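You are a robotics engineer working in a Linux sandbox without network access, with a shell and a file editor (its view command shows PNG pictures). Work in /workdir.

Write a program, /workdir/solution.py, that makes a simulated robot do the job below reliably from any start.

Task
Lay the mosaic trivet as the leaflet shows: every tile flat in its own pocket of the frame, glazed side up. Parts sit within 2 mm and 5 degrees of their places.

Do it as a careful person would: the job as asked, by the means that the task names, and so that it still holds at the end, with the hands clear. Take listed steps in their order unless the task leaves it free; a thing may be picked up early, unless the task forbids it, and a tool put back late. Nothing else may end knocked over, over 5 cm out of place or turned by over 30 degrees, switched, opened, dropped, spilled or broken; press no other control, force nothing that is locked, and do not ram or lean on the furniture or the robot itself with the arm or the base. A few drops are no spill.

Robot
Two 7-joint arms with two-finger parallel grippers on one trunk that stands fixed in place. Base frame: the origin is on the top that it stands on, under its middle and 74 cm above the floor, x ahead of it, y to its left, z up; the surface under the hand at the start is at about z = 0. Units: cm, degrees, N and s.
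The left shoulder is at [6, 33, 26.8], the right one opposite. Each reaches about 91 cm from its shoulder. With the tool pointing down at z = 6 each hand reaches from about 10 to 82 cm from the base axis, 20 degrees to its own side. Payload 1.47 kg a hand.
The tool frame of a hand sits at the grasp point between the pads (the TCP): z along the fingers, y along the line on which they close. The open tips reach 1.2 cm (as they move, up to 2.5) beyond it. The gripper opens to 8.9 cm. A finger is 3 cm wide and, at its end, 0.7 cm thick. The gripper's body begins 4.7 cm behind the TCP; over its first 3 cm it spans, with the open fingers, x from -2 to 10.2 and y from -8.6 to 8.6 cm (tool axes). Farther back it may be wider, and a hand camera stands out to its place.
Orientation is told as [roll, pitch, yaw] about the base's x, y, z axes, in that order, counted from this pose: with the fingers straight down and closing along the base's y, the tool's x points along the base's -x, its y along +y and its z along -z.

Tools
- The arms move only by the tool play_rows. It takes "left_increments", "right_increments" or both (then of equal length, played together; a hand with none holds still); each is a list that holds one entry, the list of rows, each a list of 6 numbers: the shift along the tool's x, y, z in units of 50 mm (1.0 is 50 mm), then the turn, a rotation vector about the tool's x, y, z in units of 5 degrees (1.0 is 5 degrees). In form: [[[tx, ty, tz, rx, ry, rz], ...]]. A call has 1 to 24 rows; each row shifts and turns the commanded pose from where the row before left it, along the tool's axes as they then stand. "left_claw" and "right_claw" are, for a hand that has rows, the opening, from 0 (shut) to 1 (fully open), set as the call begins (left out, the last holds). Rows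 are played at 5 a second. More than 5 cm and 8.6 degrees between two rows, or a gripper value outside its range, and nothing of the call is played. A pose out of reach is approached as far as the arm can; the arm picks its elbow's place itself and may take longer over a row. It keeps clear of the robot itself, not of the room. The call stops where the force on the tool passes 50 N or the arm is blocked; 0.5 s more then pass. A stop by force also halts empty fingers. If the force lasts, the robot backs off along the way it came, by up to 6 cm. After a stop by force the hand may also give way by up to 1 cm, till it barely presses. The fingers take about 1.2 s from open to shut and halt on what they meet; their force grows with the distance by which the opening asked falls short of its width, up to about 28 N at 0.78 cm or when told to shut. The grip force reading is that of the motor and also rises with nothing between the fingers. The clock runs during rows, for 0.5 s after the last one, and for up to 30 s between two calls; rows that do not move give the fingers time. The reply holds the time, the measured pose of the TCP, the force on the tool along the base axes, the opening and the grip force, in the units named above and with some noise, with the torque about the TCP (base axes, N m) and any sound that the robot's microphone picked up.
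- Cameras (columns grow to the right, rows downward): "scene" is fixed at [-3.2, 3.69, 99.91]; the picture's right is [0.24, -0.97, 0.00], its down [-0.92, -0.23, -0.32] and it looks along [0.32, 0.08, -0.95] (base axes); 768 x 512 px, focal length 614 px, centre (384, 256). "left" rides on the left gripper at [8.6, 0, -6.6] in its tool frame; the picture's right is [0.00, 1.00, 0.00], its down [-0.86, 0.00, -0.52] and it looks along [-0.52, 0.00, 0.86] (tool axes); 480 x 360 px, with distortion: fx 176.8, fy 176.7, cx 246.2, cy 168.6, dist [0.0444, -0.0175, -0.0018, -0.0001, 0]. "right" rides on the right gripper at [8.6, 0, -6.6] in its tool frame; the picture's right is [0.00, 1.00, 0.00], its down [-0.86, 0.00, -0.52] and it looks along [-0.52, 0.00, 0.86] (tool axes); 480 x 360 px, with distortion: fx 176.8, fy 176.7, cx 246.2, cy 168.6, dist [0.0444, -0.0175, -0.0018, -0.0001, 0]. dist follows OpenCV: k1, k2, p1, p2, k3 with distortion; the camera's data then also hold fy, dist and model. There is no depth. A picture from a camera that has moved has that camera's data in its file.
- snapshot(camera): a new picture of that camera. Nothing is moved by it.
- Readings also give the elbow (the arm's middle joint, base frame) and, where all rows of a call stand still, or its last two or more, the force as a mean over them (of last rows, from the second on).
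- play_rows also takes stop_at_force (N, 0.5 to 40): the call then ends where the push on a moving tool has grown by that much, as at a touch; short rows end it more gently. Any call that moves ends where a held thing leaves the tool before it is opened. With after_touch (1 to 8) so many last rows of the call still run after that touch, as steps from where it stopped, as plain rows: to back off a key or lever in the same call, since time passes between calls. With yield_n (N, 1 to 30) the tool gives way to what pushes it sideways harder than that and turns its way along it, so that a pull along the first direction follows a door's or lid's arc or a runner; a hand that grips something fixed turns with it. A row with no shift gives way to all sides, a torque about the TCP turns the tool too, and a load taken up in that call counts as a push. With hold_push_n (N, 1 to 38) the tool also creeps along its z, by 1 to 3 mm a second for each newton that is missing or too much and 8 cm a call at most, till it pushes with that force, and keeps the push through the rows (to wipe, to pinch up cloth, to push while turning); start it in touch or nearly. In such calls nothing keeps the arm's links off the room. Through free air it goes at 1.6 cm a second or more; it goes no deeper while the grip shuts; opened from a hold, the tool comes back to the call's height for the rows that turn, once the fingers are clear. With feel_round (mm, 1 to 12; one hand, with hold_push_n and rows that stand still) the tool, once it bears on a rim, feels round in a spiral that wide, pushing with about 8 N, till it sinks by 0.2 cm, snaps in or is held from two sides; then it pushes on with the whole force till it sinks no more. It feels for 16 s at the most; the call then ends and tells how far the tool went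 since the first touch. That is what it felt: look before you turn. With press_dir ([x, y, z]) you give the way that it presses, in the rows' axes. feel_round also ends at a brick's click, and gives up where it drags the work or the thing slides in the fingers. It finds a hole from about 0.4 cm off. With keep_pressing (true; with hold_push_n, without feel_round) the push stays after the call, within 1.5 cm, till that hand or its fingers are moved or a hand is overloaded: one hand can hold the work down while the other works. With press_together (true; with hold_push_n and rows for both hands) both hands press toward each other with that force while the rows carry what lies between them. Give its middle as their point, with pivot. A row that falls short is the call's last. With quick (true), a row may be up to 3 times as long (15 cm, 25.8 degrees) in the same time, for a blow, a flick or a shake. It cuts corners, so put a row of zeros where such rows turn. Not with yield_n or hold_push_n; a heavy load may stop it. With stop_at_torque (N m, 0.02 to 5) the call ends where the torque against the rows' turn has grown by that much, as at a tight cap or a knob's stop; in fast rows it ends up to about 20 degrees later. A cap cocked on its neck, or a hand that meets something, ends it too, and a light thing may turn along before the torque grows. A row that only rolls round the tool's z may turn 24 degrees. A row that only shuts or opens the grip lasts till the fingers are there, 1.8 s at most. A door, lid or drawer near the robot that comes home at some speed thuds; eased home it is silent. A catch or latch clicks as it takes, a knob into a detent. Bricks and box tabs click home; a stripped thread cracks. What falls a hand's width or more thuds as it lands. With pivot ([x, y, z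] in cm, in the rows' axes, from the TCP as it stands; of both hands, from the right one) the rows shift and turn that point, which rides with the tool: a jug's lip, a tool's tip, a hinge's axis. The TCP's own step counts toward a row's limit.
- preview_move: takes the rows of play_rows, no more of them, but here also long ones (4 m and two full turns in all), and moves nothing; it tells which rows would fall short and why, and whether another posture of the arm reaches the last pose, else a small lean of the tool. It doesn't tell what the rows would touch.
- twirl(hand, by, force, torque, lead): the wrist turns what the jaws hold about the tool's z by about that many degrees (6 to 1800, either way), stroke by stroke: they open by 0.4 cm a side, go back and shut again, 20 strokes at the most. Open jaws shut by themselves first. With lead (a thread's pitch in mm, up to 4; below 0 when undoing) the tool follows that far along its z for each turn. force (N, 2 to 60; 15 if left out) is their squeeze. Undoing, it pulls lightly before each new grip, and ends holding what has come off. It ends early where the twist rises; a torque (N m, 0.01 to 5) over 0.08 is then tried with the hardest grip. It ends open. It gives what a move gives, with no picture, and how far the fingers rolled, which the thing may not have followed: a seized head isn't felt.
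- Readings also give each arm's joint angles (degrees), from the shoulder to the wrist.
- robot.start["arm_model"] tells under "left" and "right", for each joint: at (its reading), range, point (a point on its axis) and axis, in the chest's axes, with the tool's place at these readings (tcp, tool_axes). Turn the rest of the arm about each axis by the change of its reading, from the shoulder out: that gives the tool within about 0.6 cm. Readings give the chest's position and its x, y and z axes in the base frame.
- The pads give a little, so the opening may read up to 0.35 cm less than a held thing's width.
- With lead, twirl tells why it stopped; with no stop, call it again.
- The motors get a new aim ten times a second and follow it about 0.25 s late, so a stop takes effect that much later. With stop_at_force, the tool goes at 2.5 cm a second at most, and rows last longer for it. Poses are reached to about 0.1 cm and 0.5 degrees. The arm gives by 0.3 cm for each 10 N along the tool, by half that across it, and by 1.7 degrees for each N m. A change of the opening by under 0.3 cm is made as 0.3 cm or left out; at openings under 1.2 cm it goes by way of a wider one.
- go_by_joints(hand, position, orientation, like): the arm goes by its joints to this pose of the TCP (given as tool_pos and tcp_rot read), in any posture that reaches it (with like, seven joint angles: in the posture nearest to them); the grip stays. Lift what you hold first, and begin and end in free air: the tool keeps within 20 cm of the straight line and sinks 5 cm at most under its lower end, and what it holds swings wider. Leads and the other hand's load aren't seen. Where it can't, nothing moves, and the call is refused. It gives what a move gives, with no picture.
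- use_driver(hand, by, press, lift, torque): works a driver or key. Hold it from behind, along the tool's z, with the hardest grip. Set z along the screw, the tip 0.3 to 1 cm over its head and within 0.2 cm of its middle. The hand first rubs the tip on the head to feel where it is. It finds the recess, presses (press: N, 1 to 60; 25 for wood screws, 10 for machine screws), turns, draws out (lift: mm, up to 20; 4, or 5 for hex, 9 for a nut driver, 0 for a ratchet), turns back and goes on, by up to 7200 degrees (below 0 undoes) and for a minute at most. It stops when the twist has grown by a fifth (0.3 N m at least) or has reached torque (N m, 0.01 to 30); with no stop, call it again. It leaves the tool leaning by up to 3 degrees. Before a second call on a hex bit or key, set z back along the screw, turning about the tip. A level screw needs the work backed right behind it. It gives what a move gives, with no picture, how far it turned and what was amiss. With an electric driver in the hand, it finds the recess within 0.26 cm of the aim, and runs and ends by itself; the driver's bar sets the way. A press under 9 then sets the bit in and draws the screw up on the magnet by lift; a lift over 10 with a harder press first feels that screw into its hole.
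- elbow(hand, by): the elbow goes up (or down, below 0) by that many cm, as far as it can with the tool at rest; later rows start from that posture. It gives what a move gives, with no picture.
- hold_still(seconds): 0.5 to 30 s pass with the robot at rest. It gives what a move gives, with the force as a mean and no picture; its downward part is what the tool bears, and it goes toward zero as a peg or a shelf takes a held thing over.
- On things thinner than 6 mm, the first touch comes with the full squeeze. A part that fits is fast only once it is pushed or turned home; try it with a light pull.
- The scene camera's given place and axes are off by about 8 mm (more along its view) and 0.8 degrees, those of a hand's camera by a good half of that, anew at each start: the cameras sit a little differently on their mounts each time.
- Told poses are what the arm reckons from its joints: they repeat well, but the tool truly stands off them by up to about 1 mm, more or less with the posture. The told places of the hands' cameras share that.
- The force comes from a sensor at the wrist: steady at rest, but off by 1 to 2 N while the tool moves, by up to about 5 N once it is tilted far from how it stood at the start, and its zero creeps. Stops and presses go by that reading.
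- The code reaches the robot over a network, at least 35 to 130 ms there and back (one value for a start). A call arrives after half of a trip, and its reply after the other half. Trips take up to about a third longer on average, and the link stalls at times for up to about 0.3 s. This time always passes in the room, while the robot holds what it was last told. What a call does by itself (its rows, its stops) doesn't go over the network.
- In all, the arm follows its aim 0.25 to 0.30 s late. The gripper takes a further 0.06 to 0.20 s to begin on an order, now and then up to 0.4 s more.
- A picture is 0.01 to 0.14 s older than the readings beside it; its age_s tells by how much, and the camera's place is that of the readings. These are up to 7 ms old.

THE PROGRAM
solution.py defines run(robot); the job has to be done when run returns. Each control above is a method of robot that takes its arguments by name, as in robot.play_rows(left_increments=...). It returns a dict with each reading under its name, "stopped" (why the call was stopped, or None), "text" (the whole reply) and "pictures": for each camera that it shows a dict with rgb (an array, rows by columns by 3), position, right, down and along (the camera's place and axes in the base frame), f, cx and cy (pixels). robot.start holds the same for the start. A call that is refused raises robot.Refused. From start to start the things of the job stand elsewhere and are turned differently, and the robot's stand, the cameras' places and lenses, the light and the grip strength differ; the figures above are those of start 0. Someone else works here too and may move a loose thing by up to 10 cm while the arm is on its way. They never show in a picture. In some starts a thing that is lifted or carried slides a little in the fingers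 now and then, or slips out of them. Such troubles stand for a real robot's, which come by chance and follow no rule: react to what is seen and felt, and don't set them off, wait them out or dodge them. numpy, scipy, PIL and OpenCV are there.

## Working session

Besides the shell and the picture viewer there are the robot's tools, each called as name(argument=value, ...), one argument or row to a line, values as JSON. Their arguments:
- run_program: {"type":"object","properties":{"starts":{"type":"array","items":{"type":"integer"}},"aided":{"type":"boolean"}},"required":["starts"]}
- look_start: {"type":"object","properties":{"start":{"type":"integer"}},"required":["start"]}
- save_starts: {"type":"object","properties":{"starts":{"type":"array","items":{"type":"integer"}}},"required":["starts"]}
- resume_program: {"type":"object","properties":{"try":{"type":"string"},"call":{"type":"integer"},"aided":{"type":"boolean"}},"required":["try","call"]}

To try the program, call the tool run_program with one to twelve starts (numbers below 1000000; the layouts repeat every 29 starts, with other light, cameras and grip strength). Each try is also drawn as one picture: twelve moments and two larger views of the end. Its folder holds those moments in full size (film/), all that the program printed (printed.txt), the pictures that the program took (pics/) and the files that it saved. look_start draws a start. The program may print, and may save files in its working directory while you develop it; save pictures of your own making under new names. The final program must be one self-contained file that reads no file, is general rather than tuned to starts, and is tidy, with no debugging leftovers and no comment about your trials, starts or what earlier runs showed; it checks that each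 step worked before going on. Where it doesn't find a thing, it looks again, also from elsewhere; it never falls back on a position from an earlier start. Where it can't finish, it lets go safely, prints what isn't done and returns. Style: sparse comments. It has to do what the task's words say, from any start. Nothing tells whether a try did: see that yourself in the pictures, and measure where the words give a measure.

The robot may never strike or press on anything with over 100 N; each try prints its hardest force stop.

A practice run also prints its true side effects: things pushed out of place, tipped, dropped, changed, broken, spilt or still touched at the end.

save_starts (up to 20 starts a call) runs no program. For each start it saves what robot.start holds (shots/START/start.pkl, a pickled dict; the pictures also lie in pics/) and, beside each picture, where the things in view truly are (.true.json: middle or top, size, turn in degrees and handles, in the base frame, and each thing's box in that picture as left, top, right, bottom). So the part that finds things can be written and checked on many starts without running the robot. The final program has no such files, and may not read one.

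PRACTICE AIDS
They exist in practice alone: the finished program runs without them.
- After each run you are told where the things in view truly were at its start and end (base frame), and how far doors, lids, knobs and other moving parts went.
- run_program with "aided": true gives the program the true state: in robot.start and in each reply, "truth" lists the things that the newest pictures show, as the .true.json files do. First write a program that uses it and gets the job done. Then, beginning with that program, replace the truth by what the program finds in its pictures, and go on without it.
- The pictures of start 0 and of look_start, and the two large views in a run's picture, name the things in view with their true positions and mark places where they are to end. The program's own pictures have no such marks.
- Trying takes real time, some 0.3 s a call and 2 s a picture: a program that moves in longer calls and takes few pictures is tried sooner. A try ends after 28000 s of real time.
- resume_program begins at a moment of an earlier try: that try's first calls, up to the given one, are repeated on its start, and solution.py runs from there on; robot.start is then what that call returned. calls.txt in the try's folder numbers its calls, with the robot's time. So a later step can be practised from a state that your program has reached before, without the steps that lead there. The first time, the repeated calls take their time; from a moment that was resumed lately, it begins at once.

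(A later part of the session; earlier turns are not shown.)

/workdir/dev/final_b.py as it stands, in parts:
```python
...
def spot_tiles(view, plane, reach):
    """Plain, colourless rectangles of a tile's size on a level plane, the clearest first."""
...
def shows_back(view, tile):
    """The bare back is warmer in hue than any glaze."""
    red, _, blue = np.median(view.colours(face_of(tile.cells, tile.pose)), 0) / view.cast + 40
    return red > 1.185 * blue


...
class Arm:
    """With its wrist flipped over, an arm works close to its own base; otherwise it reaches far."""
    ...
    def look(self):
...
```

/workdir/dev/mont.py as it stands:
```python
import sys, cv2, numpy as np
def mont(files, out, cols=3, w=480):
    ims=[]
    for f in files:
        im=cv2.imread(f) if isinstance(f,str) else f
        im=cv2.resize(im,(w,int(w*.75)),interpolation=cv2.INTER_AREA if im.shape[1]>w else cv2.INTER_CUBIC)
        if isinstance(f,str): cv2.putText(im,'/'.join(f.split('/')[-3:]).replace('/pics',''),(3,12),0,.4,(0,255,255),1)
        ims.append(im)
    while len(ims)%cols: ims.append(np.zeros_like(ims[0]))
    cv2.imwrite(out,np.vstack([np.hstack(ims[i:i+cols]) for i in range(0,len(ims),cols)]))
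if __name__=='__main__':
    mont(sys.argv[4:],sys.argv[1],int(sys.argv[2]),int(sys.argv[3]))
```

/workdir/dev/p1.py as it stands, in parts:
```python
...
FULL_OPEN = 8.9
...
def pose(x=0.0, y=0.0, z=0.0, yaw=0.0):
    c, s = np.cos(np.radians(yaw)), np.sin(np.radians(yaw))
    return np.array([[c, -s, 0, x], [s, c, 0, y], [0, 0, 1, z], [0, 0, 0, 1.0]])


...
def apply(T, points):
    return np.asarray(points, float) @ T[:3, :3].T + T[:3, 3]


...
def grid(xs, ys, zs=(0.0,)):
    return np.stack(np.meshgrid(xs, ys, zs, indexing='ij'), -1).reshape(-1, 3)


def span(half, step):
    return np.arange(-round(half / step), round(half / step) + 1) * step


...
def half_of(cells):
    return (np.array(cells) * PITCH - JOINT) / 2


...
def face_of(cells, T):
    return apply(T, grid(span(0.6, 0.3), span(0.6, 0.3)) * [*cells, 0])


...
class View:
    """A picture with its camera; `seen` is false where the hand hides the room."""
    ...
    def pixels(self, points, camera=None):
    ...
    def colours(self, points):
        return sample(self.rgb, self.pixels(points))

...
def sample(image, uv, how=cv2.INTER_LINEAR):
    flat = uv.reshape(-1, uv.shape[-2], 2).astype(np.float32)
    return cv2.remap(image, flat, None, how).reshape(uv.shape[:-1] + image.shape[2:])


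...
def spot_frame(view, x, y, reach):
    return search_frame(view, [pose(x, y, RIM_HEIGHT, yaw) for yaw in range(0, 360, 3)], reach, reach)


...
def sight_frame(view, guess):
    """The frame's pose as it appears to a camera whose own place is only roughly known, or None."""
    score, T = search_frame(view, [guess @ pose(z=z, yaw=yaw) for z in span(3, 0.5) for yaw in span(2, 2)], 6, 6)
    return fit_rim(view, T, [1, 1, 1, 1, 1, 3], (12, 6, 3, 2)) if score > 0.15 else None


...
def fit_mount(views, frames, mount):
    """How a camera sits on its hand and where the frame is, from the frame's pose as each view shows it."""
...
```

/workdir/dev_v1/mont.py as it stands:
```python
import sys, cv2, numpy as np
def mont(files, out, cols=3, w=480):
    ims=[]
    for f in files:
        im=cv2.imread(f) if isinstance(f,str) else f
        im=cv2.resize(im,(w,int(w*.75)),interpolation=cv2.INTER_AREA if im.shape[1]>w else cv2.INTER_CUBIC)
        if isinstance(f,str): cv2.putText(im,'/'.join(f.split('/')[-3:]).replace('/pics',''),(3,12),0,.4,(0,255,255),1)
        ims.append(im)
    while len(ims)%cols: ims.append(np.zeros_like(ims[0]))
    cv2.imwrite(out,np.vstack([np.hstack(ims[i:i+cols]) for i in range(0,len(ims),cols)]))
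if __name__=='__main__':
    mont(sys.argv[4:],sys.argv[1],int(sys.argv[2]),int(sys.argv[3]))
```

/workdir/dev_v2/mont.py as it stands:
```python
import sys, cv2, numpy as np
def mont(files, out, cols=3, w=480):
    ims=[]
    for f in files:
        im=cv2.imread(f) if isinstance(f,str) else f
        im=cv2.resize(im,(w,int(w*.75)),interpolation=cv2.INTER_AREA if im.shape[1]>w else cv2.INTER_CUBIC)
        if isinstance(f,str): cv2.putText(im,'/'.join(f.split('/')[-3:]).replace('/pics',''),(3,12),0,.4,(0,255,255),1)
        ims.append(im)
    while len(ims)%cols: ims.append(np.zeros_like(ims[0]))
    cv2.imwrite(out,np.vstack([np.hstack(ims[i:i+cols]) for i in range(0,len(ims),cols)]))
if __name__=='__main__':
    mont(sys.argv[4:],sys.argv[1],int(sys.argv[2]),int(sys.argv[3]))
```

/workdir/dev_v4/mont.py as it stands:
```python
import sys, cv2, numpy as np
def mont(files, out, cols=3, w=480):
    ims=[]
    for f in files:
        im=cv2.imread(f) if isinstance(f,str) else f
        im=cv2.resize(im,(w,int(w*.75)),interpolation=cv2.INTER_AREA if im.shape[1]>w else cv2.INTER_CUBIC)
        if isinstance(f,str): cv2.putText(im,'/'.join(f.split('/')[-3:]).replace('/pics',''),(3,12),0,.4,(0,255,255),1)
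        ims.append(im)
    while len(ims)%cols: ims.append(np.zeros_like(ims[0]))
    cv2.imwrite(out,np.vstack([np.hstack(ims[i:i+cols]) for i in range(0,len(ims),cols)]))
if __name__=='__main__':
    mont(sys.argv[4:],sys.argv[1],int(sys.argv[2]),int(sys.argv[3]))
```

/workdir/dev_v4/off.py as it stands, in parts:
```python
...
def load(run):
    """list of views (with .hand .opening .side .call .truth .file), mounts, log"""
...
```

```bash
cd /workdir && cat dev/p2.py; for s in 119 120; do ls runs/033_start$s/pics | grep png | sort -n | head -70 | sed 's/_left.png/L/;s/_right.png/R/' | tr '\n' ' '; echo; done; cat runs/033_start120/pics/$(ls runs/033_start120/pics | grep json | sort -n | sed -n 30p)
```

```text
# ---------------------------------------------------------------- tiles

@dataclass(eq=False)
class Tile:
    """Its pose lies in the middle of its glazed side, with x along the longer edge."""
    cells: tuple
    pose: np.ndarray
    shade: str = ''

    def skew_to(self, T):
        return wrap(yaw_of(T) - yaw_of(self.pose), 180 if self.cells == (2, 1) else 90)

    def upper_face(self):
        """The pose of whichever face is on top, and the tile's half sizes along that pose's axes."""
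        middle = self.pose @ pose(z=-THICK / 2)
        turns = [tipped(roll) for roll in range(0, 360, 90)] + [tipped(pitch=90), tipped(pitch=-90)]
        turn = max(turns, key=lambda R: (middle @ R)[2, 2] * (1 + 0.7 * abs(R[2, 2])))
        half = abs([*half_of(self.cells), THICK / 2] @ turn[:3, :3])
        return middle @ turn @ pose(z=half[2]), half


def border_of(cells, count, share):
    """Points along the middle share of each edge of a tile's top, and their outward directions."""
    outward = np.repeat(SIDES, count, 0)
    along = np.cross([0, 0, 1], outward) * np.tile(np.linspace(-share, share, count), 4)[:, None]
    return (outward + along) * [*half_of(cells), 0], outward


def shade_of(view, cells, T):
    """Judge a tile's brightness against the ground round it, which shares its shadows."""
    border, outward = border_of(cells, 5, 1)
    ground = np.percentile(view.colours(apply(T, border + outward - [0, 0, THICK])).max(1), 65)
    tone = np.median(view.colours(face_of(cells, T)).mean(1)) / np.sqrt(255 * ground + 1)
    shade_of.tone = tone
    return SHADES[np.digitize(tone, (0.5, 1.01))]


def corners_of(cells, T, margin=0.0):
    x, y = half_of(cells) + margin
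    return apply(T, grid((-x, x), (-y, y), (0, -THICK)))


def spot_tiles(view, plane, reach):
    """Plain, colourless rectangles of a tile's size on a level plane, the clearest first."""
    step, found = 0.13, []
    xs = span(reach + 3, step)
    points = grid(xs, xs).reshape(len(xs), len(xs), 3)
    tone = np.log(cv2.GaussianBlur(view.rgb, (0, 0), 0.6) + 12)
    for yaw in range(0, 90, 6):
        uv = view.pixels(apply(plane @ pose(yaw=yaw), points))
        flat, seen = sample(tone, uv), sample(view.seen, uv)
        slopes = np.gradient(flat, step, axis=(0, 1))
        for cells in ((1, 1), (2, 1), (1, 2), (2, 2)):
            n = (half_of(cells) / step).round().astype(int)
            sides, rough = [], 0
            for axis, slope in enumerate(slopes):
                strip = cv2.blur(slope, ((7, 1), (1, 7))[axis])
                strip = np.sqrt(cv2.transform(strip * strip, np.ones((1, 3))))
                rough = np.maximum(rough, cv2.dilate(strip, np.ones(2 * n - 9)))
                strip = cv2.dilate(strip, np.ones(((3, 1), (1, 3))[axis]))
                strip = cv2.erode(strip, np.ones(((1, 2 * n[1] - 9), (2 * n[0] - 9, 1))[axis]))
                sides += [np.roll(strip, shift, axis) for shift in (-n[axis], n[axis])]
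            score = np.prod(sides, 0) ** 0.125 * np.min(sides, 0) ** 0.5 / (rough + 0.35)
            score *= cv2.erode(seen, np.ones(2 * n + 1), borderValue=0)
            for i, j in np.argwhere((score > 0.8) & (score == cv2.dilate(score, np.ones((9, 9))))):
                colour = np.exp(flat[i - 4:i + 5, j - 4:j + 5].mean((0, 1)))
                if np.hypot(xs[i], xs[j]) < reach and colour.max() < 1.35 * colour.min():
                    T = plane @ pose(yaw=yaw) @ pose(xs[i], xs[j], 0, 90 * (cells == (1, 2)))
                    found.append((score[i, j], Tile((max(cells), min(cells)), T)))
    tiles = []
    for score, tile in sorted(found, key=lambda item: -item[0]):
        if all(apart(tile.pose, t.pose) > 0.8 * (half_of(t.cells) + half_of(tile.cells))[1] for t in tiles):
            tile.shade = shade_of(view, tile.cells, tile.pose)
            tiles.append(tile)
            tile.score, tile.tone = score, shade_of.tone
    return tiles


def tile_edges(view, cells, T, reach):
    """The edges of the top, and the lower edges of those sides that show as a clear band."""
    top, outward = border_of(cells, 12, 0.72)
    along = np.cross([0, 0, 1], outward)
    ray = between(T, view.camera)[:3, 3] - top
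    band = view.picture['f'] * THICK * (ray * outward).sum(1) / (ray * ray).sum(1)
    use = np.r_[(band < 0.5) | (band > 2.5), band > 2.5]
    points = np.r_[top, top - [0, 0, THICK]][use]
    own = view.colours(apply(T, np.r_[top - 0.5 * outward, top - [0, 0, 0.55]][use]))[:, None]
    along, outward = (np.r_[d, d][use] @ T[:3, :3].T for d in (along, outward))
    uv, normal, s, colour, slope = view.across(apply(T, points), along, outward, reach)
    # Unlike a shadow's edge, a tile's edge changes the hue and borders on the tile's own colour.
    slope = slope - 0.55 * slope.mean(2, keepdims=True)
    stray = np.linalg.norm(colour[:, 1:-23] - own, axis=2) / (6 + 0.15 * np.linalg.norm(own, axis=2))
    return Edges.at_peaks(view, points, uv, normal, s, np.linalg.norm(slope, axis=2), 1.2, 1 / (1 + stray ** 4))


def fit_tile(views, cells, guess, spread, reaches=(7, 3, 1.5)):
    """A tile's pose near a guess, and the share of its edges that the pictures bear out."""
    x = np.zeros(7)
    for reach in reaches:
        edges = [tile_edges(view, cells, guess @ twist(x[:6]), reach) for view in views]

        def misses(d):
            return np.concatenate([e.misses(guess @ twist(d[:6])) for e in edges]) + d[6]

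        x = solve(misses, [*spread, 0.1], x, reach / 5)
    return guess @ twist(x[:6]), np.sum(abs(misses(x)) < 1) / (48 * len(views))


def shows_back(view, tile):
    """The bare back is warmer in hue than any glaze."""
    red, _, blue = np.median(view.colours(face_of(tile.cells, tile.pose)), 0) / view.cast + 40
    return red > 1.185 * blue


class StraySearch:
    """Finds a tile that rests on the known things, any way up. A guess is a shift and three angles."""

    def __init__(self, views, tile, reach, relief, doubted):
        self.half, self.reach = np.float32([*half_of(tile.cells), THICK / 2]), reach
        self.origin, self.glaze_way = level(tile.pose, 0)[:3, 3], tile.pose[:2, 2]
        self.doubted = np.reshape(doubted, (-1, 1, 2)) - self.origin[:2]
        self.paints = np.full((2, 1, 3, 1, 3), np.sqrt(GLAZE_LIGHT[tile.shade]), np.float32)
        self.paints[1, :, 2] = np.sqrt(BACK_COLOUR)
        xs = span(reach + 7, 0.1)
        floor = grid(xs, xs).reshape(len(xs), -1, 3).swapaxes(0, 1) + self.origin
        self.ground = np.float32(relief(floor.reshape(-1, 3)).reshape(len(xs), -1))
        self.sights = [(np.float32(view.camera[:3, 3] - self.origin),
                        np.float32(np.sqrt(view.colours(floor) / view.cast + 4))) for view in views]

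    def pixels(self, points):
        return (points[..., :2] + self.reach + 7) * 10

    def placed(self, guesses):
        """The tile's axes and its middle for each guess."""
        axes = np.float32(Rotation.from_euler('xyz', guesses[:, 3:], degrees=True).inv().as_matrix())
        skin = np.float32(grid(span(0.9, 0.45), span(0.9, 0.45), (-1, 1)) * self.half) @ axes
        below = sample(self.ground, self.pixels(skin + guesses[:, None, :3]))
        return axes, np.float32(guesses[:, :3] + np.outer((below - skin[..., 2]).max(1), [0, 0, 1]))[:, None]

    def probes(self, margin):
        """For a view from one corner: points on either side of the edges, then five on each face."""
        rim = self.half * [np.roll((t, *signs), axis) for axis in (0, 1)
                           for signs in ((1, -1), (-1, 1), (1, 1)) for t in (-0.6, 0, 0.6)]
        nudge = margin * np.repeat([(0, 1, -1), (1, 0, -1)], 9, 0)
        inner = np.maximum(self.half - margin - 0.1, 0.2)
        faces = [np.where(np.arange(3) == axis, self.half, np.roll((0, u, v), axis) * inner)
                 for axis in range(3) for u, v in ((0, 0), (-1, -1), (-1, 1), (1, -1), (1, 1))]
        return np.float32(np.r_[rim - nudge, rim + nudge, faces])

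    def rate(self, guesses, probes):
        """How well outline and colours fit: one row for the guesses as they are, one for them turned over."""
        axes, middles = self.placed(guesses)
        scores = []
        for eye, image in self.sights:
            ray = (eye - middles) @ axes.swapaxes(1, 2)
            points = probes * np.sign(ray) @ axes + middles - eye
            tones = sample(image, self.pixels(eye - points * eye[2] / points[..., 2:])) + 0.01
            step = np.linalg.norm(tones[:, :18] - tones[:, 18:36], axis=2)
            edges = (step / (step + 1)).reshape(-1, 2, 3, 3).mean(3)
            outline = edges[..., :2].prod((1, 2)) ** 0.25 + 0.3 * edges.mean((1, 2))
            faces = tones[:, 36:].reshape(-1, 3, 5, 3)
            area = np.maximum(abs(ray[:, 0]) / self.half - 1, 1e-3)
            area /= area.sum(1, keepdims=True)
            lit = 0.72 + 0.28 * np.maximum(np.sign(ray[:, 0]) * axes[..., 2], 0)
            ratio = np.log(faces / self.paints / lit[..., None, None])
            rough = np.linalg.norm(faces - faces.mean(2, keepdims=True), axis=3)
            tint = np.maximum(np.ptp(ratio, axis=4) * faces[..., 1] - 0.5, 0)
            light = np.maximum(abs((area * ratio.mean((3, 4))).sum(2)) - 0.25, 0)
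            fits = outline - (area * (0.22 * rough + 0.3 * tint).mean(3)).sum(2) - 0.8 * light
            scores.append(np.where(ray[:, 0, 2] > 0, fits, fits[::-1]))
        standing = np.minimum(abs(axes[..., 2]) @ self.half / self.half[1], 1.1)
        doubts = (np.linalg.norm(self.doubted - guesses[:, :2], axis=2) < 2).sum(0)
        distance = np.hypot(guesses[:, 0], guesses[:, 1])
        return np.mean(scores, 0) - 0.15 * standing - guesses[:, 2] ** 2 - 0.08 * (doubts + distance / self.reach)

    def best(self):
        """The likeliest pose and its score."""
        random, count = np.random.default_rng(0), 5000 * self.reach ** 2
        guesses = random.uniform(-1, 1, (count, 6)) * [self.reach, self.reach, 0, 1, 1, 90]
        guesses[:, 3:5] *= random.choice([(0, 0), (20, 20), (50, 25), (100, 10), (10, 100)], count)
        probes = self.probes(0.45)
        scores = np.concatenate([self.rate(part, probes).max(0) for part in np.split(guesses, count // 1000)])
        for keep, margin in ((400, 0.35), (150, 0.25), (50, 0.2), (20, 0.15), (10, 0.15), (5, 0.15)):
            broods = guesses[np.argsort(-scores)[:keep], None] + margin * (
                random.normal(size=(keep, 150, 6)) * np.linspace(0, 1, 150)[:, None] * [1, 1, 1, 25, 25, 25])
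            probes = self.probes(margin)
            rates = np.array([self.rate(brood, probes).max(0) for brood in broods])
            guesses, scores = broods[np.arange(keep), rates.argmax(1)], rates.max(1)
        guess = guesses[[scores.argmax()]]
        (axes,), ((middle,),) = self.placed(guess)
        T = pose(*middle + self.origin)
        T[:3, :3] = axes.T
        (as_is,), (turned,) = self.rate(guess, probes)
        as_is += 0.2 * T[:2, 2] @ self.glaze_way
        return T @ tipped(180 * (turned > as_is)) @ pose(z=THICK / 2), scores.max()


def spot_trays(view, plane):
    """Large blue or green squares: (pose of the rim's top, half size)."""
    step = 0.3
    xs, ys = span(30, step), span(60, step)
    uv = view.pixels(apply(plane, grid(xs, ys).reshape(len(xs), len(ys), 3)))
    red, green, blue = cv2.split(sample(view.rgb * view.seen[..., None], uv) + 5)
    mask = (blue > 1.6 * red) | (green > 0.6 * (red + blue))
    trays = []
    for outline in cv2.findContours(ndimage.binary_opening(mask).T.astype(np.uint8), cv2.RETR_EXTERNAL, 1)[0]:
        (i, j), size, yaw = cv2.minAreaRect(outline)
        if cv2.contourArea(outline) * step ** 2 > 400 and np.ptp(size) * step < 0.8:
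            trays.append((plane @ pose(xs[0] + i * step, ys[0] + j * step, 0, yaw), np.mean(size) * step / 2))
    return trays


000L 000R 000_scene.png 009L 011L 014L 016L 020L 022L 025L 029L 033L 035L 038L 042L 044L 048L 052L 056L 065L 067L 070L 081L 089R 093R 095R 099R 101R 105R 114R 116R 121L 123L 135L 145L 157L 167L 178L 188L 192L 194L 197L 200R 203R 207L 210L 216L 220L 222L 225L 244L 246L 249L 252L 255R 257R 263L 267L 272L 277L 279L 281L 283L 287L 290R 292R 295L 298L 304L 307L 
000L 000R 000_scene.png 008L 011L 013L 016L 019L 022L 026L 030L 038L 041L 049R 051R 054R 056R 059R 063R 071R 074R 080L 083L 087R 090R 098L 100L 103L 105L 120L 125L 127L 129L 131L 136L 139R 142R 146L 149L 157L 160L 162L 164L 169L 172R 174R 185R 195R 206R 218L 229L 239L 242L 244L 247L 251R 253R 257L 259L 262L 264L 268L 271R 275L 286L 297L 307L 319L 329L 348L 
{"position": [23.86, 12.51, 20.62], "right": [-0.5452, 0.8382, -0.006], "down": [0.7179, 0.4707, 0.5129], "along": [0.4328, 0.2753, -0.8584], "f": 176.8, "cx": 246.2, "cy": 168.6, "fy": 176.7, "dist": [0.0444, -0.0175, -0.0018, -0.0001, 0], "model": "radial", "age_s": 0.104}
```

```bash
cd /workdir && P=runs/033_start120/pics; Q=runs/033_start119/pics; python dev/mont.py v/a.png 3 480 $P/083_left.png $P/087_right.png $P/090_right.png $P/136_left.png $P/169_left.png $P/172_right.png $Q/197_left.png $Q/200_right.png $Q/188_left.png
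```

```text
(no output)
```

View /workdir/v/a.png

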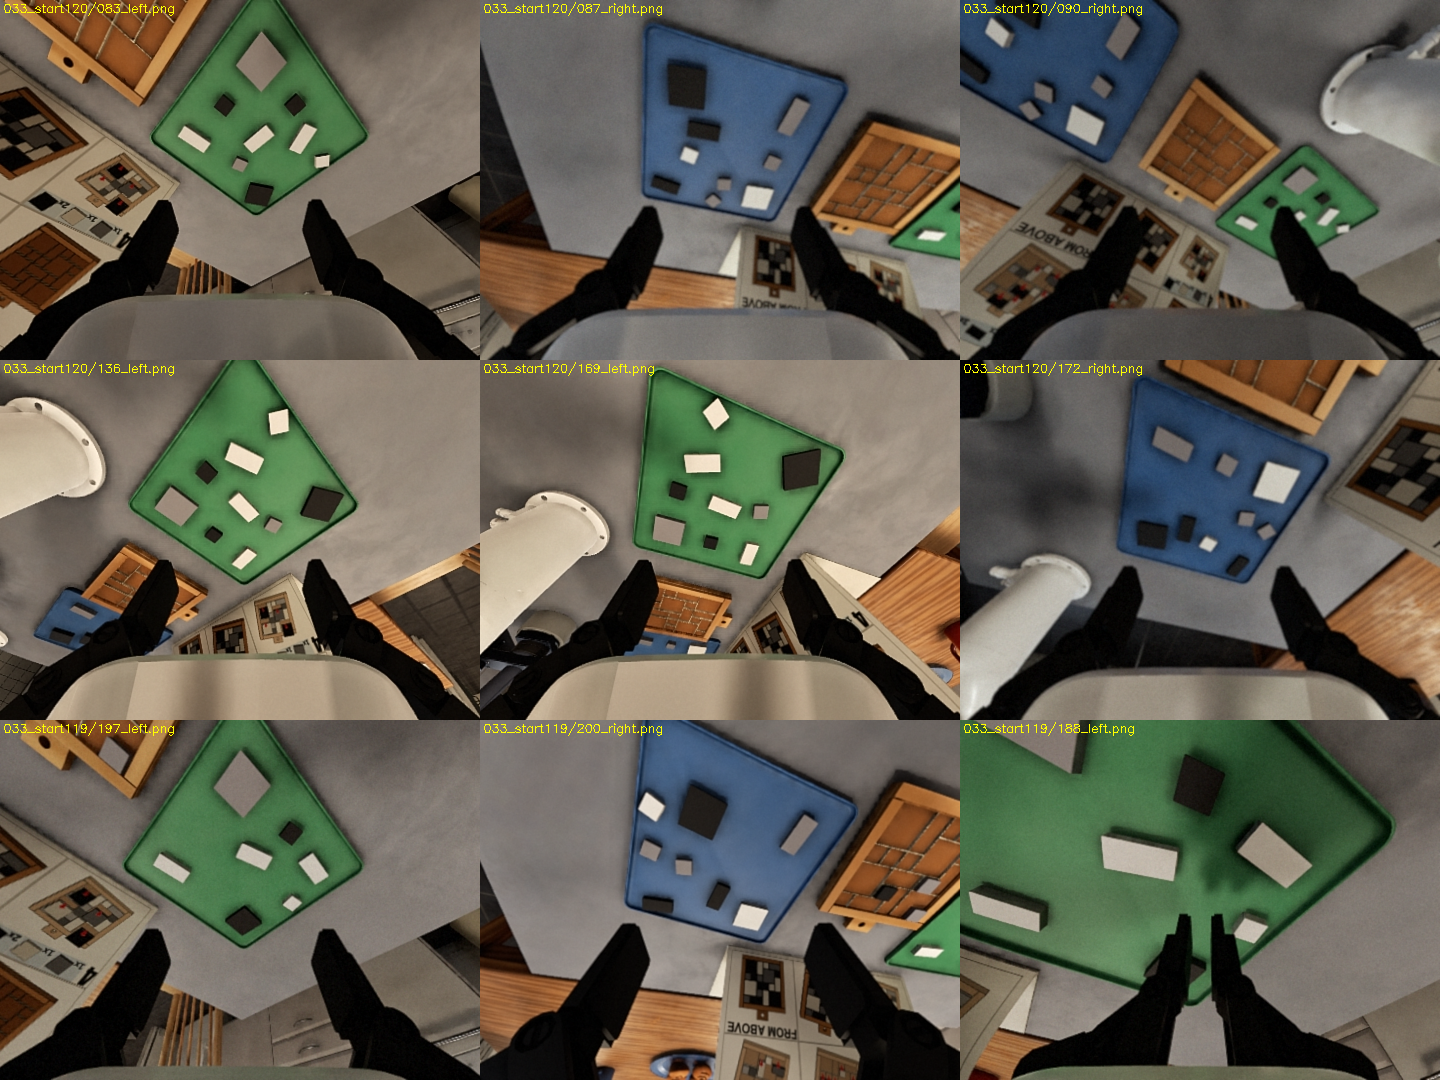

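```bash
cd /workdir/dev && cat > nolog.py <<'EOF'
from off import *
import off
off.print=lambda *a:None
M0=pose(8.6,0,-6.6); a=np.radians(31.0)
def nominal():
    start,_=pickle.load(open('/workdir/runs/032_start119/log.pkl','rb'))
    class R: pass
    R.start=start
    return Arm(R,'left').mount
M0=nominal()
def view(run,n,opening=FULL_OPEN,mount=None):
    f=glob.glob(f'/workdir/runs/{run}/pics/{n:03d}_*.png')[0]
    p=json.load(open(f[:-4]+'.json')); p['rgb']=cv2.imread(f)[...,::-1]
    C=pose(*p['position']); C[:3,:3]=np.array([p[a] for a in ('right','down','along')]).T
    class A: pass
    a=A(); a.side=f.split('_')[-1][:-4]; a.hand=C@np.linalg.inv(M0); a.mount=M0 if mount is None else mount[a.side]; a.opening=opening; a.calibrated=mount is not None
    class R:
        def snapshot(s,camera): return {'pictures':{a.side:p}}
    a.robot=R(); v=Arm.look(a); v.side=a.side; v.n=n
    return v
def numbers(run): return sorted({int(os.path.basename(f).split('_')[0]) for f in glob.glob(f'/workdir/runs/{run}/pics/*.png')}-{0})
def mounts(run):
    c=f'/workdir/runs/{run}/mounts.pkl'
    if os.path.exists(c): return pickle.load(open(c,'rb'))
    out={}; vs=[view(run,n,3.0) for n in numbers(run)[:50]]
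    for i,v in enumerate(vs):
        if abs(v.hand[2,3]-15)<.3 and v.side not in out:
            g=[v]
            for w in vs[i+1:]:
                if abs(w.hand[2,3]-8)>.3: break
                g.append(w)
            guess=spot_frame(v,*v.hand[:2,3],14)[1]
            fr=[sight_frame(w,guess) for w in g]
            try: out[v.side]=fit_mount([w for w,T in zip(g,fr) if T is not None],[T for T in fr if T is not None],M0)[0]
            except Setback: pass
    pickle.dump(out,open(c,'wb'))
    return out
EOF
cat > d1.py <<'EOF'
from nolog import *
def parts(view,cells,T):
    step=.13; xs=span(5,step); pts=grid(xs,xs).reshape(len(xs),len(xs),3)
    tone=np.log(cv2.GaussianBlur(view.rgb,(0,0),0.6)+12)
    best=(0,)
    for yaw in (-3,0,3):
        flat=sample(tone,view.pixels(apply(T@pose(yaw=yaw),pts))); slopes=np.gradient(flat,step,axis=(0,1))
        n=(half_of(cells)/step).round().astype(int); sides,rough=[],0
        for axis, slope in enumerate(slopes):
            strip = cv2.blur(slope, ((7, 1), (1, 7))[axis])
            strip = np.sqrt(cv2.transform(strip * strip, np.ones((1, 3))))
            rough = np.maximum(rough, cv2.dilate(strip, np.ones(2 * n - 9)))
            strip = cv2.dilate(strip, np.ones(((3, 1), (1, 3))[axis]))
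            strip = cv2.erode(strip, np.ones(((1, 2 * n[1] - 9), (2 * n[0] - 9, 1))[axis]))
            sides += [np.roll(strip, shift, axis) for shift in (-n[axis], n[axis])]
        score = np.prod(sides, 0) ** 0.125 * np.min(sides, 0) ** 0.5 / (rough + 0.35)
        c=len(xs)//2; s=score[c-4:c+5,c-4:c+5]; i,j=np.array(np.unravel_index(s.argmax(),s.shape))+c-4
        if s.max()>best[0]: best=(s.max(),np.array(sides)[:,i,j],rough[i,j],np.exp(flat[i-4:i+5,j-4:j+5].mean((0,1))))
    return best
for run,ns,tiles in (('033_start120',(83,136,169),[((2,2),pose(38.5,55.1,1.4,121)),((1,1),pose(30,38.3,1.4,-86)),((2,2),pose(22.3,38.3,1.4,-88))]),
   ('033_start119',(197,188),[((2,2),pose(42.7,53.7,1.4,-4))])):
    m=mounts(run)
    for n in ns:
        v=view(run,n,FULL_OPEN if n!=188 else 1.3,m)
        ts=spot_tiles(v,pose(32,46,1.4),20)
        print(run,n,[(t.cells,t.shade,round(t.score,1),t.pose[:2,3].round(1).tolist(),shows_back(v,t)) for t in ts], v.cast)
        for c,T in tiles: print('   ',c,parts(v,c,T), v.colours(face_of(c,T)).std(0))
EOF
python d1.py
```

```text
033_start120 83 [((2, 1), 'white', 8.9, [29.9, 46.1], False), ((1, 1), 'white', 8.7, [24.8, 57.4], False), ((2, 1), 'white', 8.6, [24.6, 51.4], False), ((2, 1), 'white', 7.9, [37.5, 38.3], False), ((2, 2), 'grey', 4.9, [22.1, 38.3], False), ((1, 1), 'grey', 4.1, [35.7, 47.2], False)] [1.106 1.006 0.899]
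    (2, 2) (2.6135488, array([1.424, 2.348, 3.387, 1.889], dtype=float32), 0.31961334, array([46.17 , 39.749, 33.749], dtype=float32)) [0.85  0.713 0.689]
    (1, 1) (5.0973935, array([2.793, 4.313, 4.395, 3.454], dtype=float32), 0.27867955, array([43.284, 37.896, 31.988], dtype=float32)) [1.161 1.013 1.042]
    (2, 2) (5.0655828, array([4.762, 2.04 , 2.711, 5.109], dtype=float32), 0.17029482, array([146.531, 130.602, 116.787], dtype=float32)) [3.933 3.978 3.905]
033_start120 136 [((1, 1), 'white', 16.2, [24.8, 57.5], False), ((2, 1), 'white', 11.9, [24.7, 51.3], False), ((2, 1), 'white', 9.4, [30.0, 45.9], False), ((2, 1), 'white', 6.5, [37.8, 38.4], False), ((1, 1), 'black', 6.1, [29.8, 38.5], False), ((2, 2), 'grey', 5.1, [22.2, 38.3], False), ((1, 1), 'grey', 3.6, [35.8, 47.2], False)] [1.106 1.007 0.899]
    (2, 2) (6.027907, array([4.475, 3.248, 6.834, 3.36 ], dtype=float32), 0.26814973, array([56.146, 48.705, 40.808], dtype=float32)) [1.053 1.062 1.121]
    (1, 1) (6.608261, array([3.523, 6.209, 4.135, 3.556], dtype=float32), 0.23454404, array([47.167, 41.676, 35.874], dtype=float32)) [1.056 1.184 1.139]
    (2, 2) (5.2449827, array([1.719, 4.685, 2.656, 3.93 ], dtype=float32), 0.08493586, array([169.464, 151.076, 135.523], dtype=float32)) [1.119 1.114 1.091]
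033_start120 169 [((1, 1), 'white', 17.4, [24.9, 57.4], False), ((2, 1), 'white', 11.9, [24.8, 51.3], False), ((2, 1), 'white', 9.9, [30.0, 46.0], False), ((2, 1), 'white', 6.7, [37.6, 38.4], False), ((2, 2), 'black', 5.9, [38.3, 55.1], False), ((1, 1), 'grey', 5.7, [35.8, 47.4], False), ((1, 1), 'black', 5.3, [22.2, 46.1], False), ((1, 1), 'black', 4.9, [29.9, 38.5], False), ((2, 2), 'grey', 4.8, [22.2, 38.3], False)] [1.105 1.008 0.899]
    (2, 2) (5.7529726, array([5.282, 2.84 , 5.816, 3.719], dtype=float32), 0.2535008, array([55.682, 48.772, 41.446], dtype=float32)) [0.727 0.834 0.967]
    (1, 1) (4.8215785, array([3.528, 3.036, 3.471, 2.482], dtype=float32), 0.22520538, array([46.151, 41.03 , 36.632], dtype=float32)) [1.115 0.791 1.268]
    (2, 2) (5.201233, array([1.721, 4.472, 2.556, 2.776], dtype=float32), 0.06582811, array([169.202, 151.288, 136.702], dtype=float32)) [1.065 1.096 1.137]
033_start119 197 [((2, 1), 'white', 8.0, [32.3, 45.8], False), ((1, 1), 'white', 7.9, [33.5, 56.6], False), ((2, 1), 'white', 7.8, [27.1, 53.7], False), ((1, 1), 'grey', 7.1, [35.1, 26.4], False), ((2, 1), 'white', 6.2, [42.5, 38.2], False), ((2, 2), 'grey', 5.1, [27.1, 38.3], False), ((2, 2), 'black', 3.4, [42.3, 53.7], False), ((1, 1), 'black', 3.1, [26.4, 46.9], False)] [1.069 0.999 0.937]
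    (2, 2) (3.4536657, array([2.649, 2.902, 2.57 , 2.982], dtype=float32), 0.42269543, array([43.968, 39.091, 34.58 ], dtype=float32)) [1.519 1.391 1.322]
033_start119 188 [((2, 1), 'white', 11.4, [27.2, 53.7], False), ((2, 1), 'white', 10.0, [32.4, 45.7], False), ((2, 1), 'grey', 8.0, [42.6, 38.1], False), ((1, 1), 'black', 2.6, [26.3, 47.0], False)] [1.066 1.001 0.938]
    (2, 2) (0.048406627, array([0.141, 0.212, 2.926, 5.635], dtype=float32), 6.7508597, array([13.891, 13.929, 13.622], dtype=float32)) [3.169 4.419 2.706]
```

```bash
cd /workdir/dev && cat > d2.py <<'EOF'
from nolog import *
def cast(f):
    return View({'rgb':cv2.imread(f)[::2,::2,::-1]},np.eye(4),np.eye(4),0).cast
for d in sorted(glob.glob('/workdir/runs/033_*')+glob.glob('/workdir/runs/030_*')):
    line=d[-12:]
    for side in ('left','right'):
        fs=sorted(glob.glob(f'{d}/pics/*_{side}.png'),key=lambda f:int(os.path.basename(f).split('_')[0]))[:50]
        c=np.array([cast(f) for f in fs]); r=c[:,0]/c[:,2]
        line+=' | start %.3f med %.3f min %.3f max %.3f g %.3f'%(r[0],np.median(r),r.min(),r.max(),np.median(c[:,1]))
    print(line)
EOF
python d2.py; ls ../shots | tr '\n' ' '; cd ..; Q=runs/033_start119/pics; python dev/mont.py v/a.png 3 480 $Q/123_left.png $Q/194_left.png $Q/210_left.png
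```

```text
030_start110 | start 1.087 med 1.029 min 1.005 max 1.225 g 0.981 | start 1.046 med 1.052 min 1.039 max 1.092 g 0.972
030_start111 | start 0.934 med 0.939 min 0.926 max 1.056 g 0.985 | start 0.904 med 0.904 min 0.886 max 0.922 g 0.982
030_start112 | start 0.981 med 0.962 min 0.942 max 1.041 g 0.982 | start 0.942 med 0.945 min 0.933 max 0.970 g 0.980
030_start113 | start 1.014 med 0.985 min 0.947 max 1.100 g 0.980 | start 0.983 med 0.984 min 0.971 max 1.048 g 0.985
030_start114 | start 0.987 med 0.976 min 0.958 max 1.098 g 0.987 | start 0.959 med 0.979 min 0.944 max 1.006 g 0.983
030_start115 | start 0.974 med 0.907 min 0.886 max 1.064 g 0.999 | start 1.001 med 1.012 min 0.991 max 1.070 g 0.989
030_start116 | start 1.035 med 1.045 min 1.022 max 1.134 g 1.000 | start 1.040 med 1.077 min 1.023 max 1.154 g 0.991
030_start117 | start 1.040 med 1.050 min 1.037 max 1.077 g 0.990 | start 1.123 med 1.150 min 1.118 max 1.204 g 0.985
030_start118 | start 1.074 med 1.081 min 1.043 max 1.121 g 0.983 | start 1.007 med 1.041 min 1.000 max 1.086 g 0.979
030_start119 | start 1.119 med 1.131 min 1.106 max 1.149 g 0.998 | start 1.086 med 1.119 min 1.080 max 1.131 g 0.995
033_start119 | start 1.119 med 1.131 min 1.101 max 1.142 g 0.998 | start 1.086 med 1.097 min 1.083 max 1.128 g 0.994
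033_start120 | start 1.230 med 1.237 min 1.187 max 1.399 g 1.005 | start 1.047 med 1.055 min 1.037 max 1.101 g 1.000
033_start121 | start 1.122 med 1.115 min 1.049 max 1.147 g 0.990 | start 1.033 med 1.077 min 1.017 max 1.149 g 0.984
033_start122 | start 1.090 med 1.097 min 1.079 max 1.128 g 0.998 | start 1.080 med 1.117 min 1.073 max 1.181 g 0.984
033_start123 | start 1.105 med 1.103 min 1.065 max 1.171 g 0.997 | start 1.088 med 1.139 min 1.080 max 1.203 g 0.996
033_start124 | start 1.003 med 1.008 min 0.970 max 1.101 g 1.000 | start 0.912 med 0.953 min 0.907 max 0.978 g 1.004
033_start125 | start 1.197 med 1.071 min 1.010 max 1.229 g 0.989 | start 1.075 med 1.109 min 1.060 max 1.151 g 0.969
033_start126 | start 1.018 med 0.852 min 0.841 max 1.032 g 0.986 | start 0.929 med 0.934 min 0.926 max 0.986 g 0.987
033_start127 | start 0.997 med 1.003 min 0.970 max 1.105 g 1.005 | start 1.023 med 1.035 min 1.018 max 1.110 g 0.984
033_start128 | start 1.002 med 0.957 min 0.937 max 1.047 g 0.980 | start 0.968 med 0.973 min 0.957 max 1.027 g 0.977
033_start129 | start 0.921 med 0.914 min 0.899 max 1.047 g 0.984 | start 0.930 med 0.880 min 0.870 max 1.064 g 0.989
0 1 10 11 12 13 14 15 16 17 18 19 2 20 21 22 23 24 25 26 27 28 29 3 30 31 4 5 6 7 8 9 
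```

View /workdir/v/a.png

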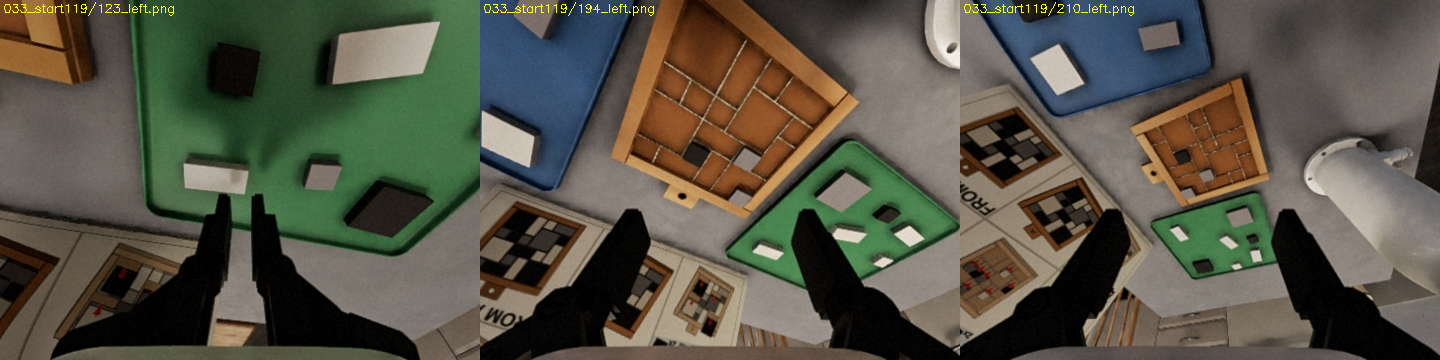

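save_starts(
  starts=[1000,1001,1002,1003,1004,1005,1006,1007,1008,1009,1010,1011,1012,1013,1014,1015,1016,1017,1018,1019],
)

```text
shots/1000: start.pkl, pics/000_scene.true.json, pics/000_right.true.json, pics/000_left.true.json
shots/1001: start.pkl, pics/000_scene.true.json, pics/000_right.true.json, pics/000_left.true.json
shots/1002: start.pkl, pics/000_scene.true.json, pics/000_right.true.json, pics/000_left.true.json
shots/1003: start.pkl, pics/000_scene.true.json, pics/000_right.true.json, pics/000_left.true.json
shots/1004: start.pkl, pics/000_scene.true.json, pics/000_right.true.json, pics/000_left.true.json
shots/1005: start.pkl, pics/000_scene.true.json, pics/000_right.true.json, pics/000_left.true.json
shots/1006: start.pkl, pics/000_scene.true.json, pics/000_right.true.json, pics/000_left.true.json
shots/1007: start.pkl, pics/000_scene.true.json, pics/000_right.true.json, pics/000_left.true.json
shots/1008: start.pkl, pics/000_scene.true.json, pics/000_right.true.json, pics/000_left.true.json
shots/1009: start.pkl, pics/000_scene.true.json, pics/000_right.true.json, pics/000_left.true.json
shots/1010: start.pkl, pics/000_scene.true.json, pics/000_right.true.json, pics/000_left.true.json
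shots/1011: start.pkl, pics/000_scene.true.json, pics/000_right.true.json, pics/000_left.true.json
shots/1012: start.pkl, pics/000_scene.true.json, pics/000_right.true.json, pics/000_left.true.json
shots/1013: start.pkl, pics/000_scene.true.json, pics/000_right.true.json, pics/000_left.true.json
shots/1014: start.pkl, pics/000_scene.true.json, pics/000_right.true.json, pics/000_left.true.json
shots/1015: start.pkl, pics/000_scene.true.json, pics/000_right.true.json, pics/000_left.true.json
shots/1016: start.pkl, pics/000_scene.true.json, pics/000_right.true.json, pics/000_left.true.json
shots/1017: start.pkl, pics/000_scene.true.json, pics/000_right.true.json, pics/000_left.true.json
shots/1018: start.pkl, pics/000_scene.true.json, pics/000_right.true.json, pics/000_left.true.json
shots/1019: start.pkl, pics/000_scene.true.json, pics/000_right.true.json, pics/000_left.true.json
```

save_starts(
  starts=[1020,1021,1022,1023,1024,1025,1026,1027,1028,1029,1030,1031,1032,1033,1034,1035,1036,1037,1038,1039],
)

```text
shots/1020: start.pkl, pics/000_scene.true.json, pics/000_right.true.json, pics/000_left.true.json
shots/1021: start.pkl, pics/000_scene.true.json, pics/000_right.true.json, pics/000_left.true.json
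shots/1022: start.pkl, pics/000_scene.true.json, pics/000_right.true.json, pics/000_left.true.json
shots/1023: start.pkl, pics/000_scene.true.json, pics/000_right.true.json, pics/000_left.true.json
shots/1024: start.pkl, pics/000_scene.true.json, pics/000_right.true.json, pics/000_left.true.json
shots/1025: start.pkl, pics/000_scene.true.json, pics/000_right.true.json, pics/000_left.true.json
shots/1026: start.pkl, pics/000_scene.true.json, pics/000_right.true.json, pics/000_left.true.json
shots/1027: start.pkl, pics/000_scene.true.json, pics/000_right.true.json, pics/000_left.true.json
shots/1028: start.pkl, pics/000_scene.true.json, pics/000_right.true.json, pics/000_left.true.json
shots/1029: start.pkl, pics/000_scene.true.json, pics/000_right.true.json, pics/000_left.true.json
shots/1030: start.pkl, pics/000_scene.true.json, pics/000_right.true.json, pics/000_left.true.json
shots/1031: start.pkl, pics/000_scene.true.json, pics/000_right.true.json, pics/000_left.true.json
shots/1032: start.pkl, pics/000_scene.true.json, pics/000_right.true.json, pics/000_left.true.json
shots/1033: start.pkl, pics/000_scene.true.json, pics/000_right.true.json, pics/000_left.true.json
shots/1034: start.pkl, pics/000_scene.true.json, pics/000_right.true.json, pics/000_left.true.json
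shots/1035: start.pkl, pics/000_scene.true.json, pics/000_right.true.json, pics/000_left.true.json
shots/1036: start.pkl, pics/000_scene.true.json, pics/000_right.true.json, pics/000_left.true.json
shots/1037: start.pkl, pics/000_scene.true.json, pics/000_right.true.json, pics/000_left.true.json
shots/1038: start.pkl, pics/000_scene.true.json, pics/000_right.true.json, pics/000_left.true.json
shots/1039: start.pkl, pics/000_scene.true.json, pics/000_right.true.json, pics/000_left.true.json
```

save_starts(
  starts=[1040,1041,1042,1043,1044,1045,1046,1047,1048,1049,1050,1051,1052,1053,1054,1055,1056,1057,1058,1059],
)

```text
shots/1040: start.pkl, pics/000_scene.true.json, pics/000_right.true.json, pics/000_left.true.json
shots/1041: start.pkl, pics/000_scene.true.json, pics/000_right.true.json, pics/000_left.true.json
shots/1042: start.pkl, pics/000_scene.true.json, pics/000_right.true.json, pics/000_left.true.json
shots/1043: start.pkl, pics/000_scene.true.json, pics/000_right.true.json, pics/000_left.true.json
shots/1044: start.pkl, pics/000_scene.true.json, pics/000_right.true.json, pics/000_left.true.json
shots/1045: start.pkl, pics/000_scene.true.json, pics/000_right.true.json, pics/000_left.true.json
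shots/1046: start.pkl, pics/000_scene.true.json, pics/000_right.true.json, pics/000_left.true.json
shots/1047: start.pkl, pics/000_scene.true.json, pics/000_right.true.json, pics/000_left.true.json
shots/1048: start.pkl, pics/000_scene.true.json, pics/000_right.true.json, pics/000_left.true.json
shots/1049: start.pkl, pics/000_scene.true.json, pics/000_right.true.json, pics/000_left.true.json
shots/1050: start.pkl, pics/000_scene.true.json, pics/000_right.true.json, pics/000_left.true.json
shots/1051: start.pkl, pics/000_scene.true.json, pics/000_right.true.json, pics/000_left.true.json
shots/1052: start.pkl, pics/000_scene.true.json, pics/000_right.true.json, pics/000_left.true.json
shots/1053: start.pkl, pics/000_scene.true.json, pics/000_right.true.json, pics/000_left.true.json
shots/1054: start.pkl, pics/000_scene.true.json, pics/000_right.true.json, pics/000_left.true.json
shots/1055: start.pkl, pics/000_scene.true.json, pics/000_right.true.json, pics/000_left.true.json
shots/1056: start.pkl, pics/000_scene.true.json, pics/000_right.true.json, pics/000_left.true.json
shots/1057: start.pkl, pics/000_scene.true.json, pics/000_right.true.json, pics/000_left.true.json
shots/1058: start.pkl, pics/000_scene.true.json, pics/000_right.true.json, pics/000_left.true.json
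shots/1059: start.pkl, pics/000_scene.true.json, pics/000_right.true.json, pics/000_left.true.json
```

save_starts(
  starts=[1060,1061,1062,1063,1064,1065,1066,1067,1068,1069,1070,1071,1072,1073,1074,1075,1076,1077,1078,1079],
)

```text
shots/1060: start.pkl, pics/000_scene.true.json, pics/000_right.true.json, pics/000_left.true.json
shots/1061: start.pkl, pics/000_scene.true.json, pics/000_right.true.json, pics/000_left.true.json
shots/1062: start.pkl, pics/000_scene.true.json, pics/000_right.true.json, pics/000_left.true.json
shots/1063: start.pkl, pics/000_scene.true.json, pics/000_right.true.json, pics/000_left.true.json
shots/1064: start.pkl, pics/000_scene.true.json, pics/000_right.true.json, pics/000_left.true.json
shots/1065: start.pkl, pics/000_scene.true.json, pics/000_right.true.json, pics/000_left.true.json
shots/1066: start.pkl, pics/000_scene.true.json, pics/000_right.true.json, pics/000_left.true.json
shots/1067: start.pkl, pics/000_scene.true.json, pics/000_right.true.json, pics/000_left.true.json
shots/1068: start.pkl, pics/000_scene.true.json, pics/000_right.true.json, pics/000_left.true.json
shots/1069: start.pkl, pics/000_scene.true.json, pics/000_right.true.json, pics/000_left.true.json
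shots/1070: start.pkl, pics/000_scene.true.json, pics/000_right.true.json, pics/000_left.true.json
shots/1071: start.pkl, pics/000_scene.true.json, pics/000_right.true.json, pics/000_left.true.json
shots/1072: start.pkl, pics/000_scene.true.json, pics/000_right.true.json, pics/000_left.true.json
shots/1073: start.pkl, pics/000_scene.true.json, pics/000_right.true.json, pics/000_left.true.json
shots/1074: start.pkl, pics/000_scene.true.json, pics/000_right.true.json, pics/000_left.true.json
shots/1075: start.pkl, pics/000_scene.true.json, pics/000_right.true.json, pics/000_left.true.json
shots/1076: start.pkl, pics/000_scene.true.json, pics/000_right.true.json, pics/000_left.true.json
shots/1077: start.pkl, pics/000_scene.true.json, pics/000_right.true.json, pics/000_left.true.json
shots/1078: start.pkl, pics/000_scene.true.json, pics/000_right.true.json, pics/000_left.true.json
shots/1079: start.pkl, pics/000_scene.true.json, pics/000_right.true.json, pics/000_left.true.json
```

save_starts(
  starts=[1080,1081,1082,1083,1084,1085,1086,1087,1088,1089,1090,1091,1092,1093,1094,1095,1096,1097,1098,1099],
)

```text
shots/1080: start.pkl, pics/000_scene.true.json, pics/000_right.true.json, pics/000_left.true.json
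shots/1081: start.pkl, pics/000_scene.true.json, pics/000_right.true.json, pics/000_left.true.json
shots/1082: start.pkl, pics/000_scene.true.json, pics/000_right.true.json, pics/000_left.true.json
shots/1083: start.pkl, pics/000_scene.true.json, pics/000_right.true.json, pics/000_left.true.json
shots/1084: start.pkl, pics/000_scene.true.json, pics/000_right.true.json, pics/000_left.true.json
shots/1085: start.pkl, pics/000_scene.true.json, pics/000_right.true.json, pics/000_left.true.json
shots/1086: start.pkl, pics/000_scene.true.json, pics/000_right.true.json, pics/000_left.true.json
shots/1087: start.pkl, pics/000_scene.true.json, pics/000_right.true.json, pics/000_left.true.json
shots/1088: start.pkl, pics/000_scene.true.json, pics/000_right.true.json, pics/000_left.true.json
shots/1089: start.pkl, pics/000_scene.true.json, pics/000_right.true.json, pics/000_left.true.json
shots/1090: start.pkl, pics/000_scene.true.json, pics/000_right.true.json, pics/000_left.true.json
shots/1091: start.pkl, pics/000_scene.true.json, pics/000_right.true.json, pics/000_left.true.json
shots/1092: start.pkl, pics/000_scene.true.json, pics/000_right.true.json, pics/000_left.true.json
shots/1093: start.pkl, pics/000_scene.true.json, pics/000_right.true.json, pics/000_left.true.json
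shots/1094: start.pkl, pics/000_scene.true.json, pics/000_right.true.json, pics/000_left.true.json
shots/1095: start.pkl, pics/000_scene.true.json, pics/000_right.true.json, pics/000_left.true.json
shots/1096: start.pkl, pics/000_scene.true.json, pics/000_right.true.json, pics/000_left.true.json
shots/1097: start.pkl, pics/000_scene.true.json, pics/000_right.true.json, pics/000_left.true.json
shots/1098: start.pkl, pics/000_scene.true.json, pics/000_right.true.json, pics/000_left.true.json
shots/1099: start.pkl, pics/000_scene.true.json, pics/000_right.true.json, pics/000_left.true.json
```

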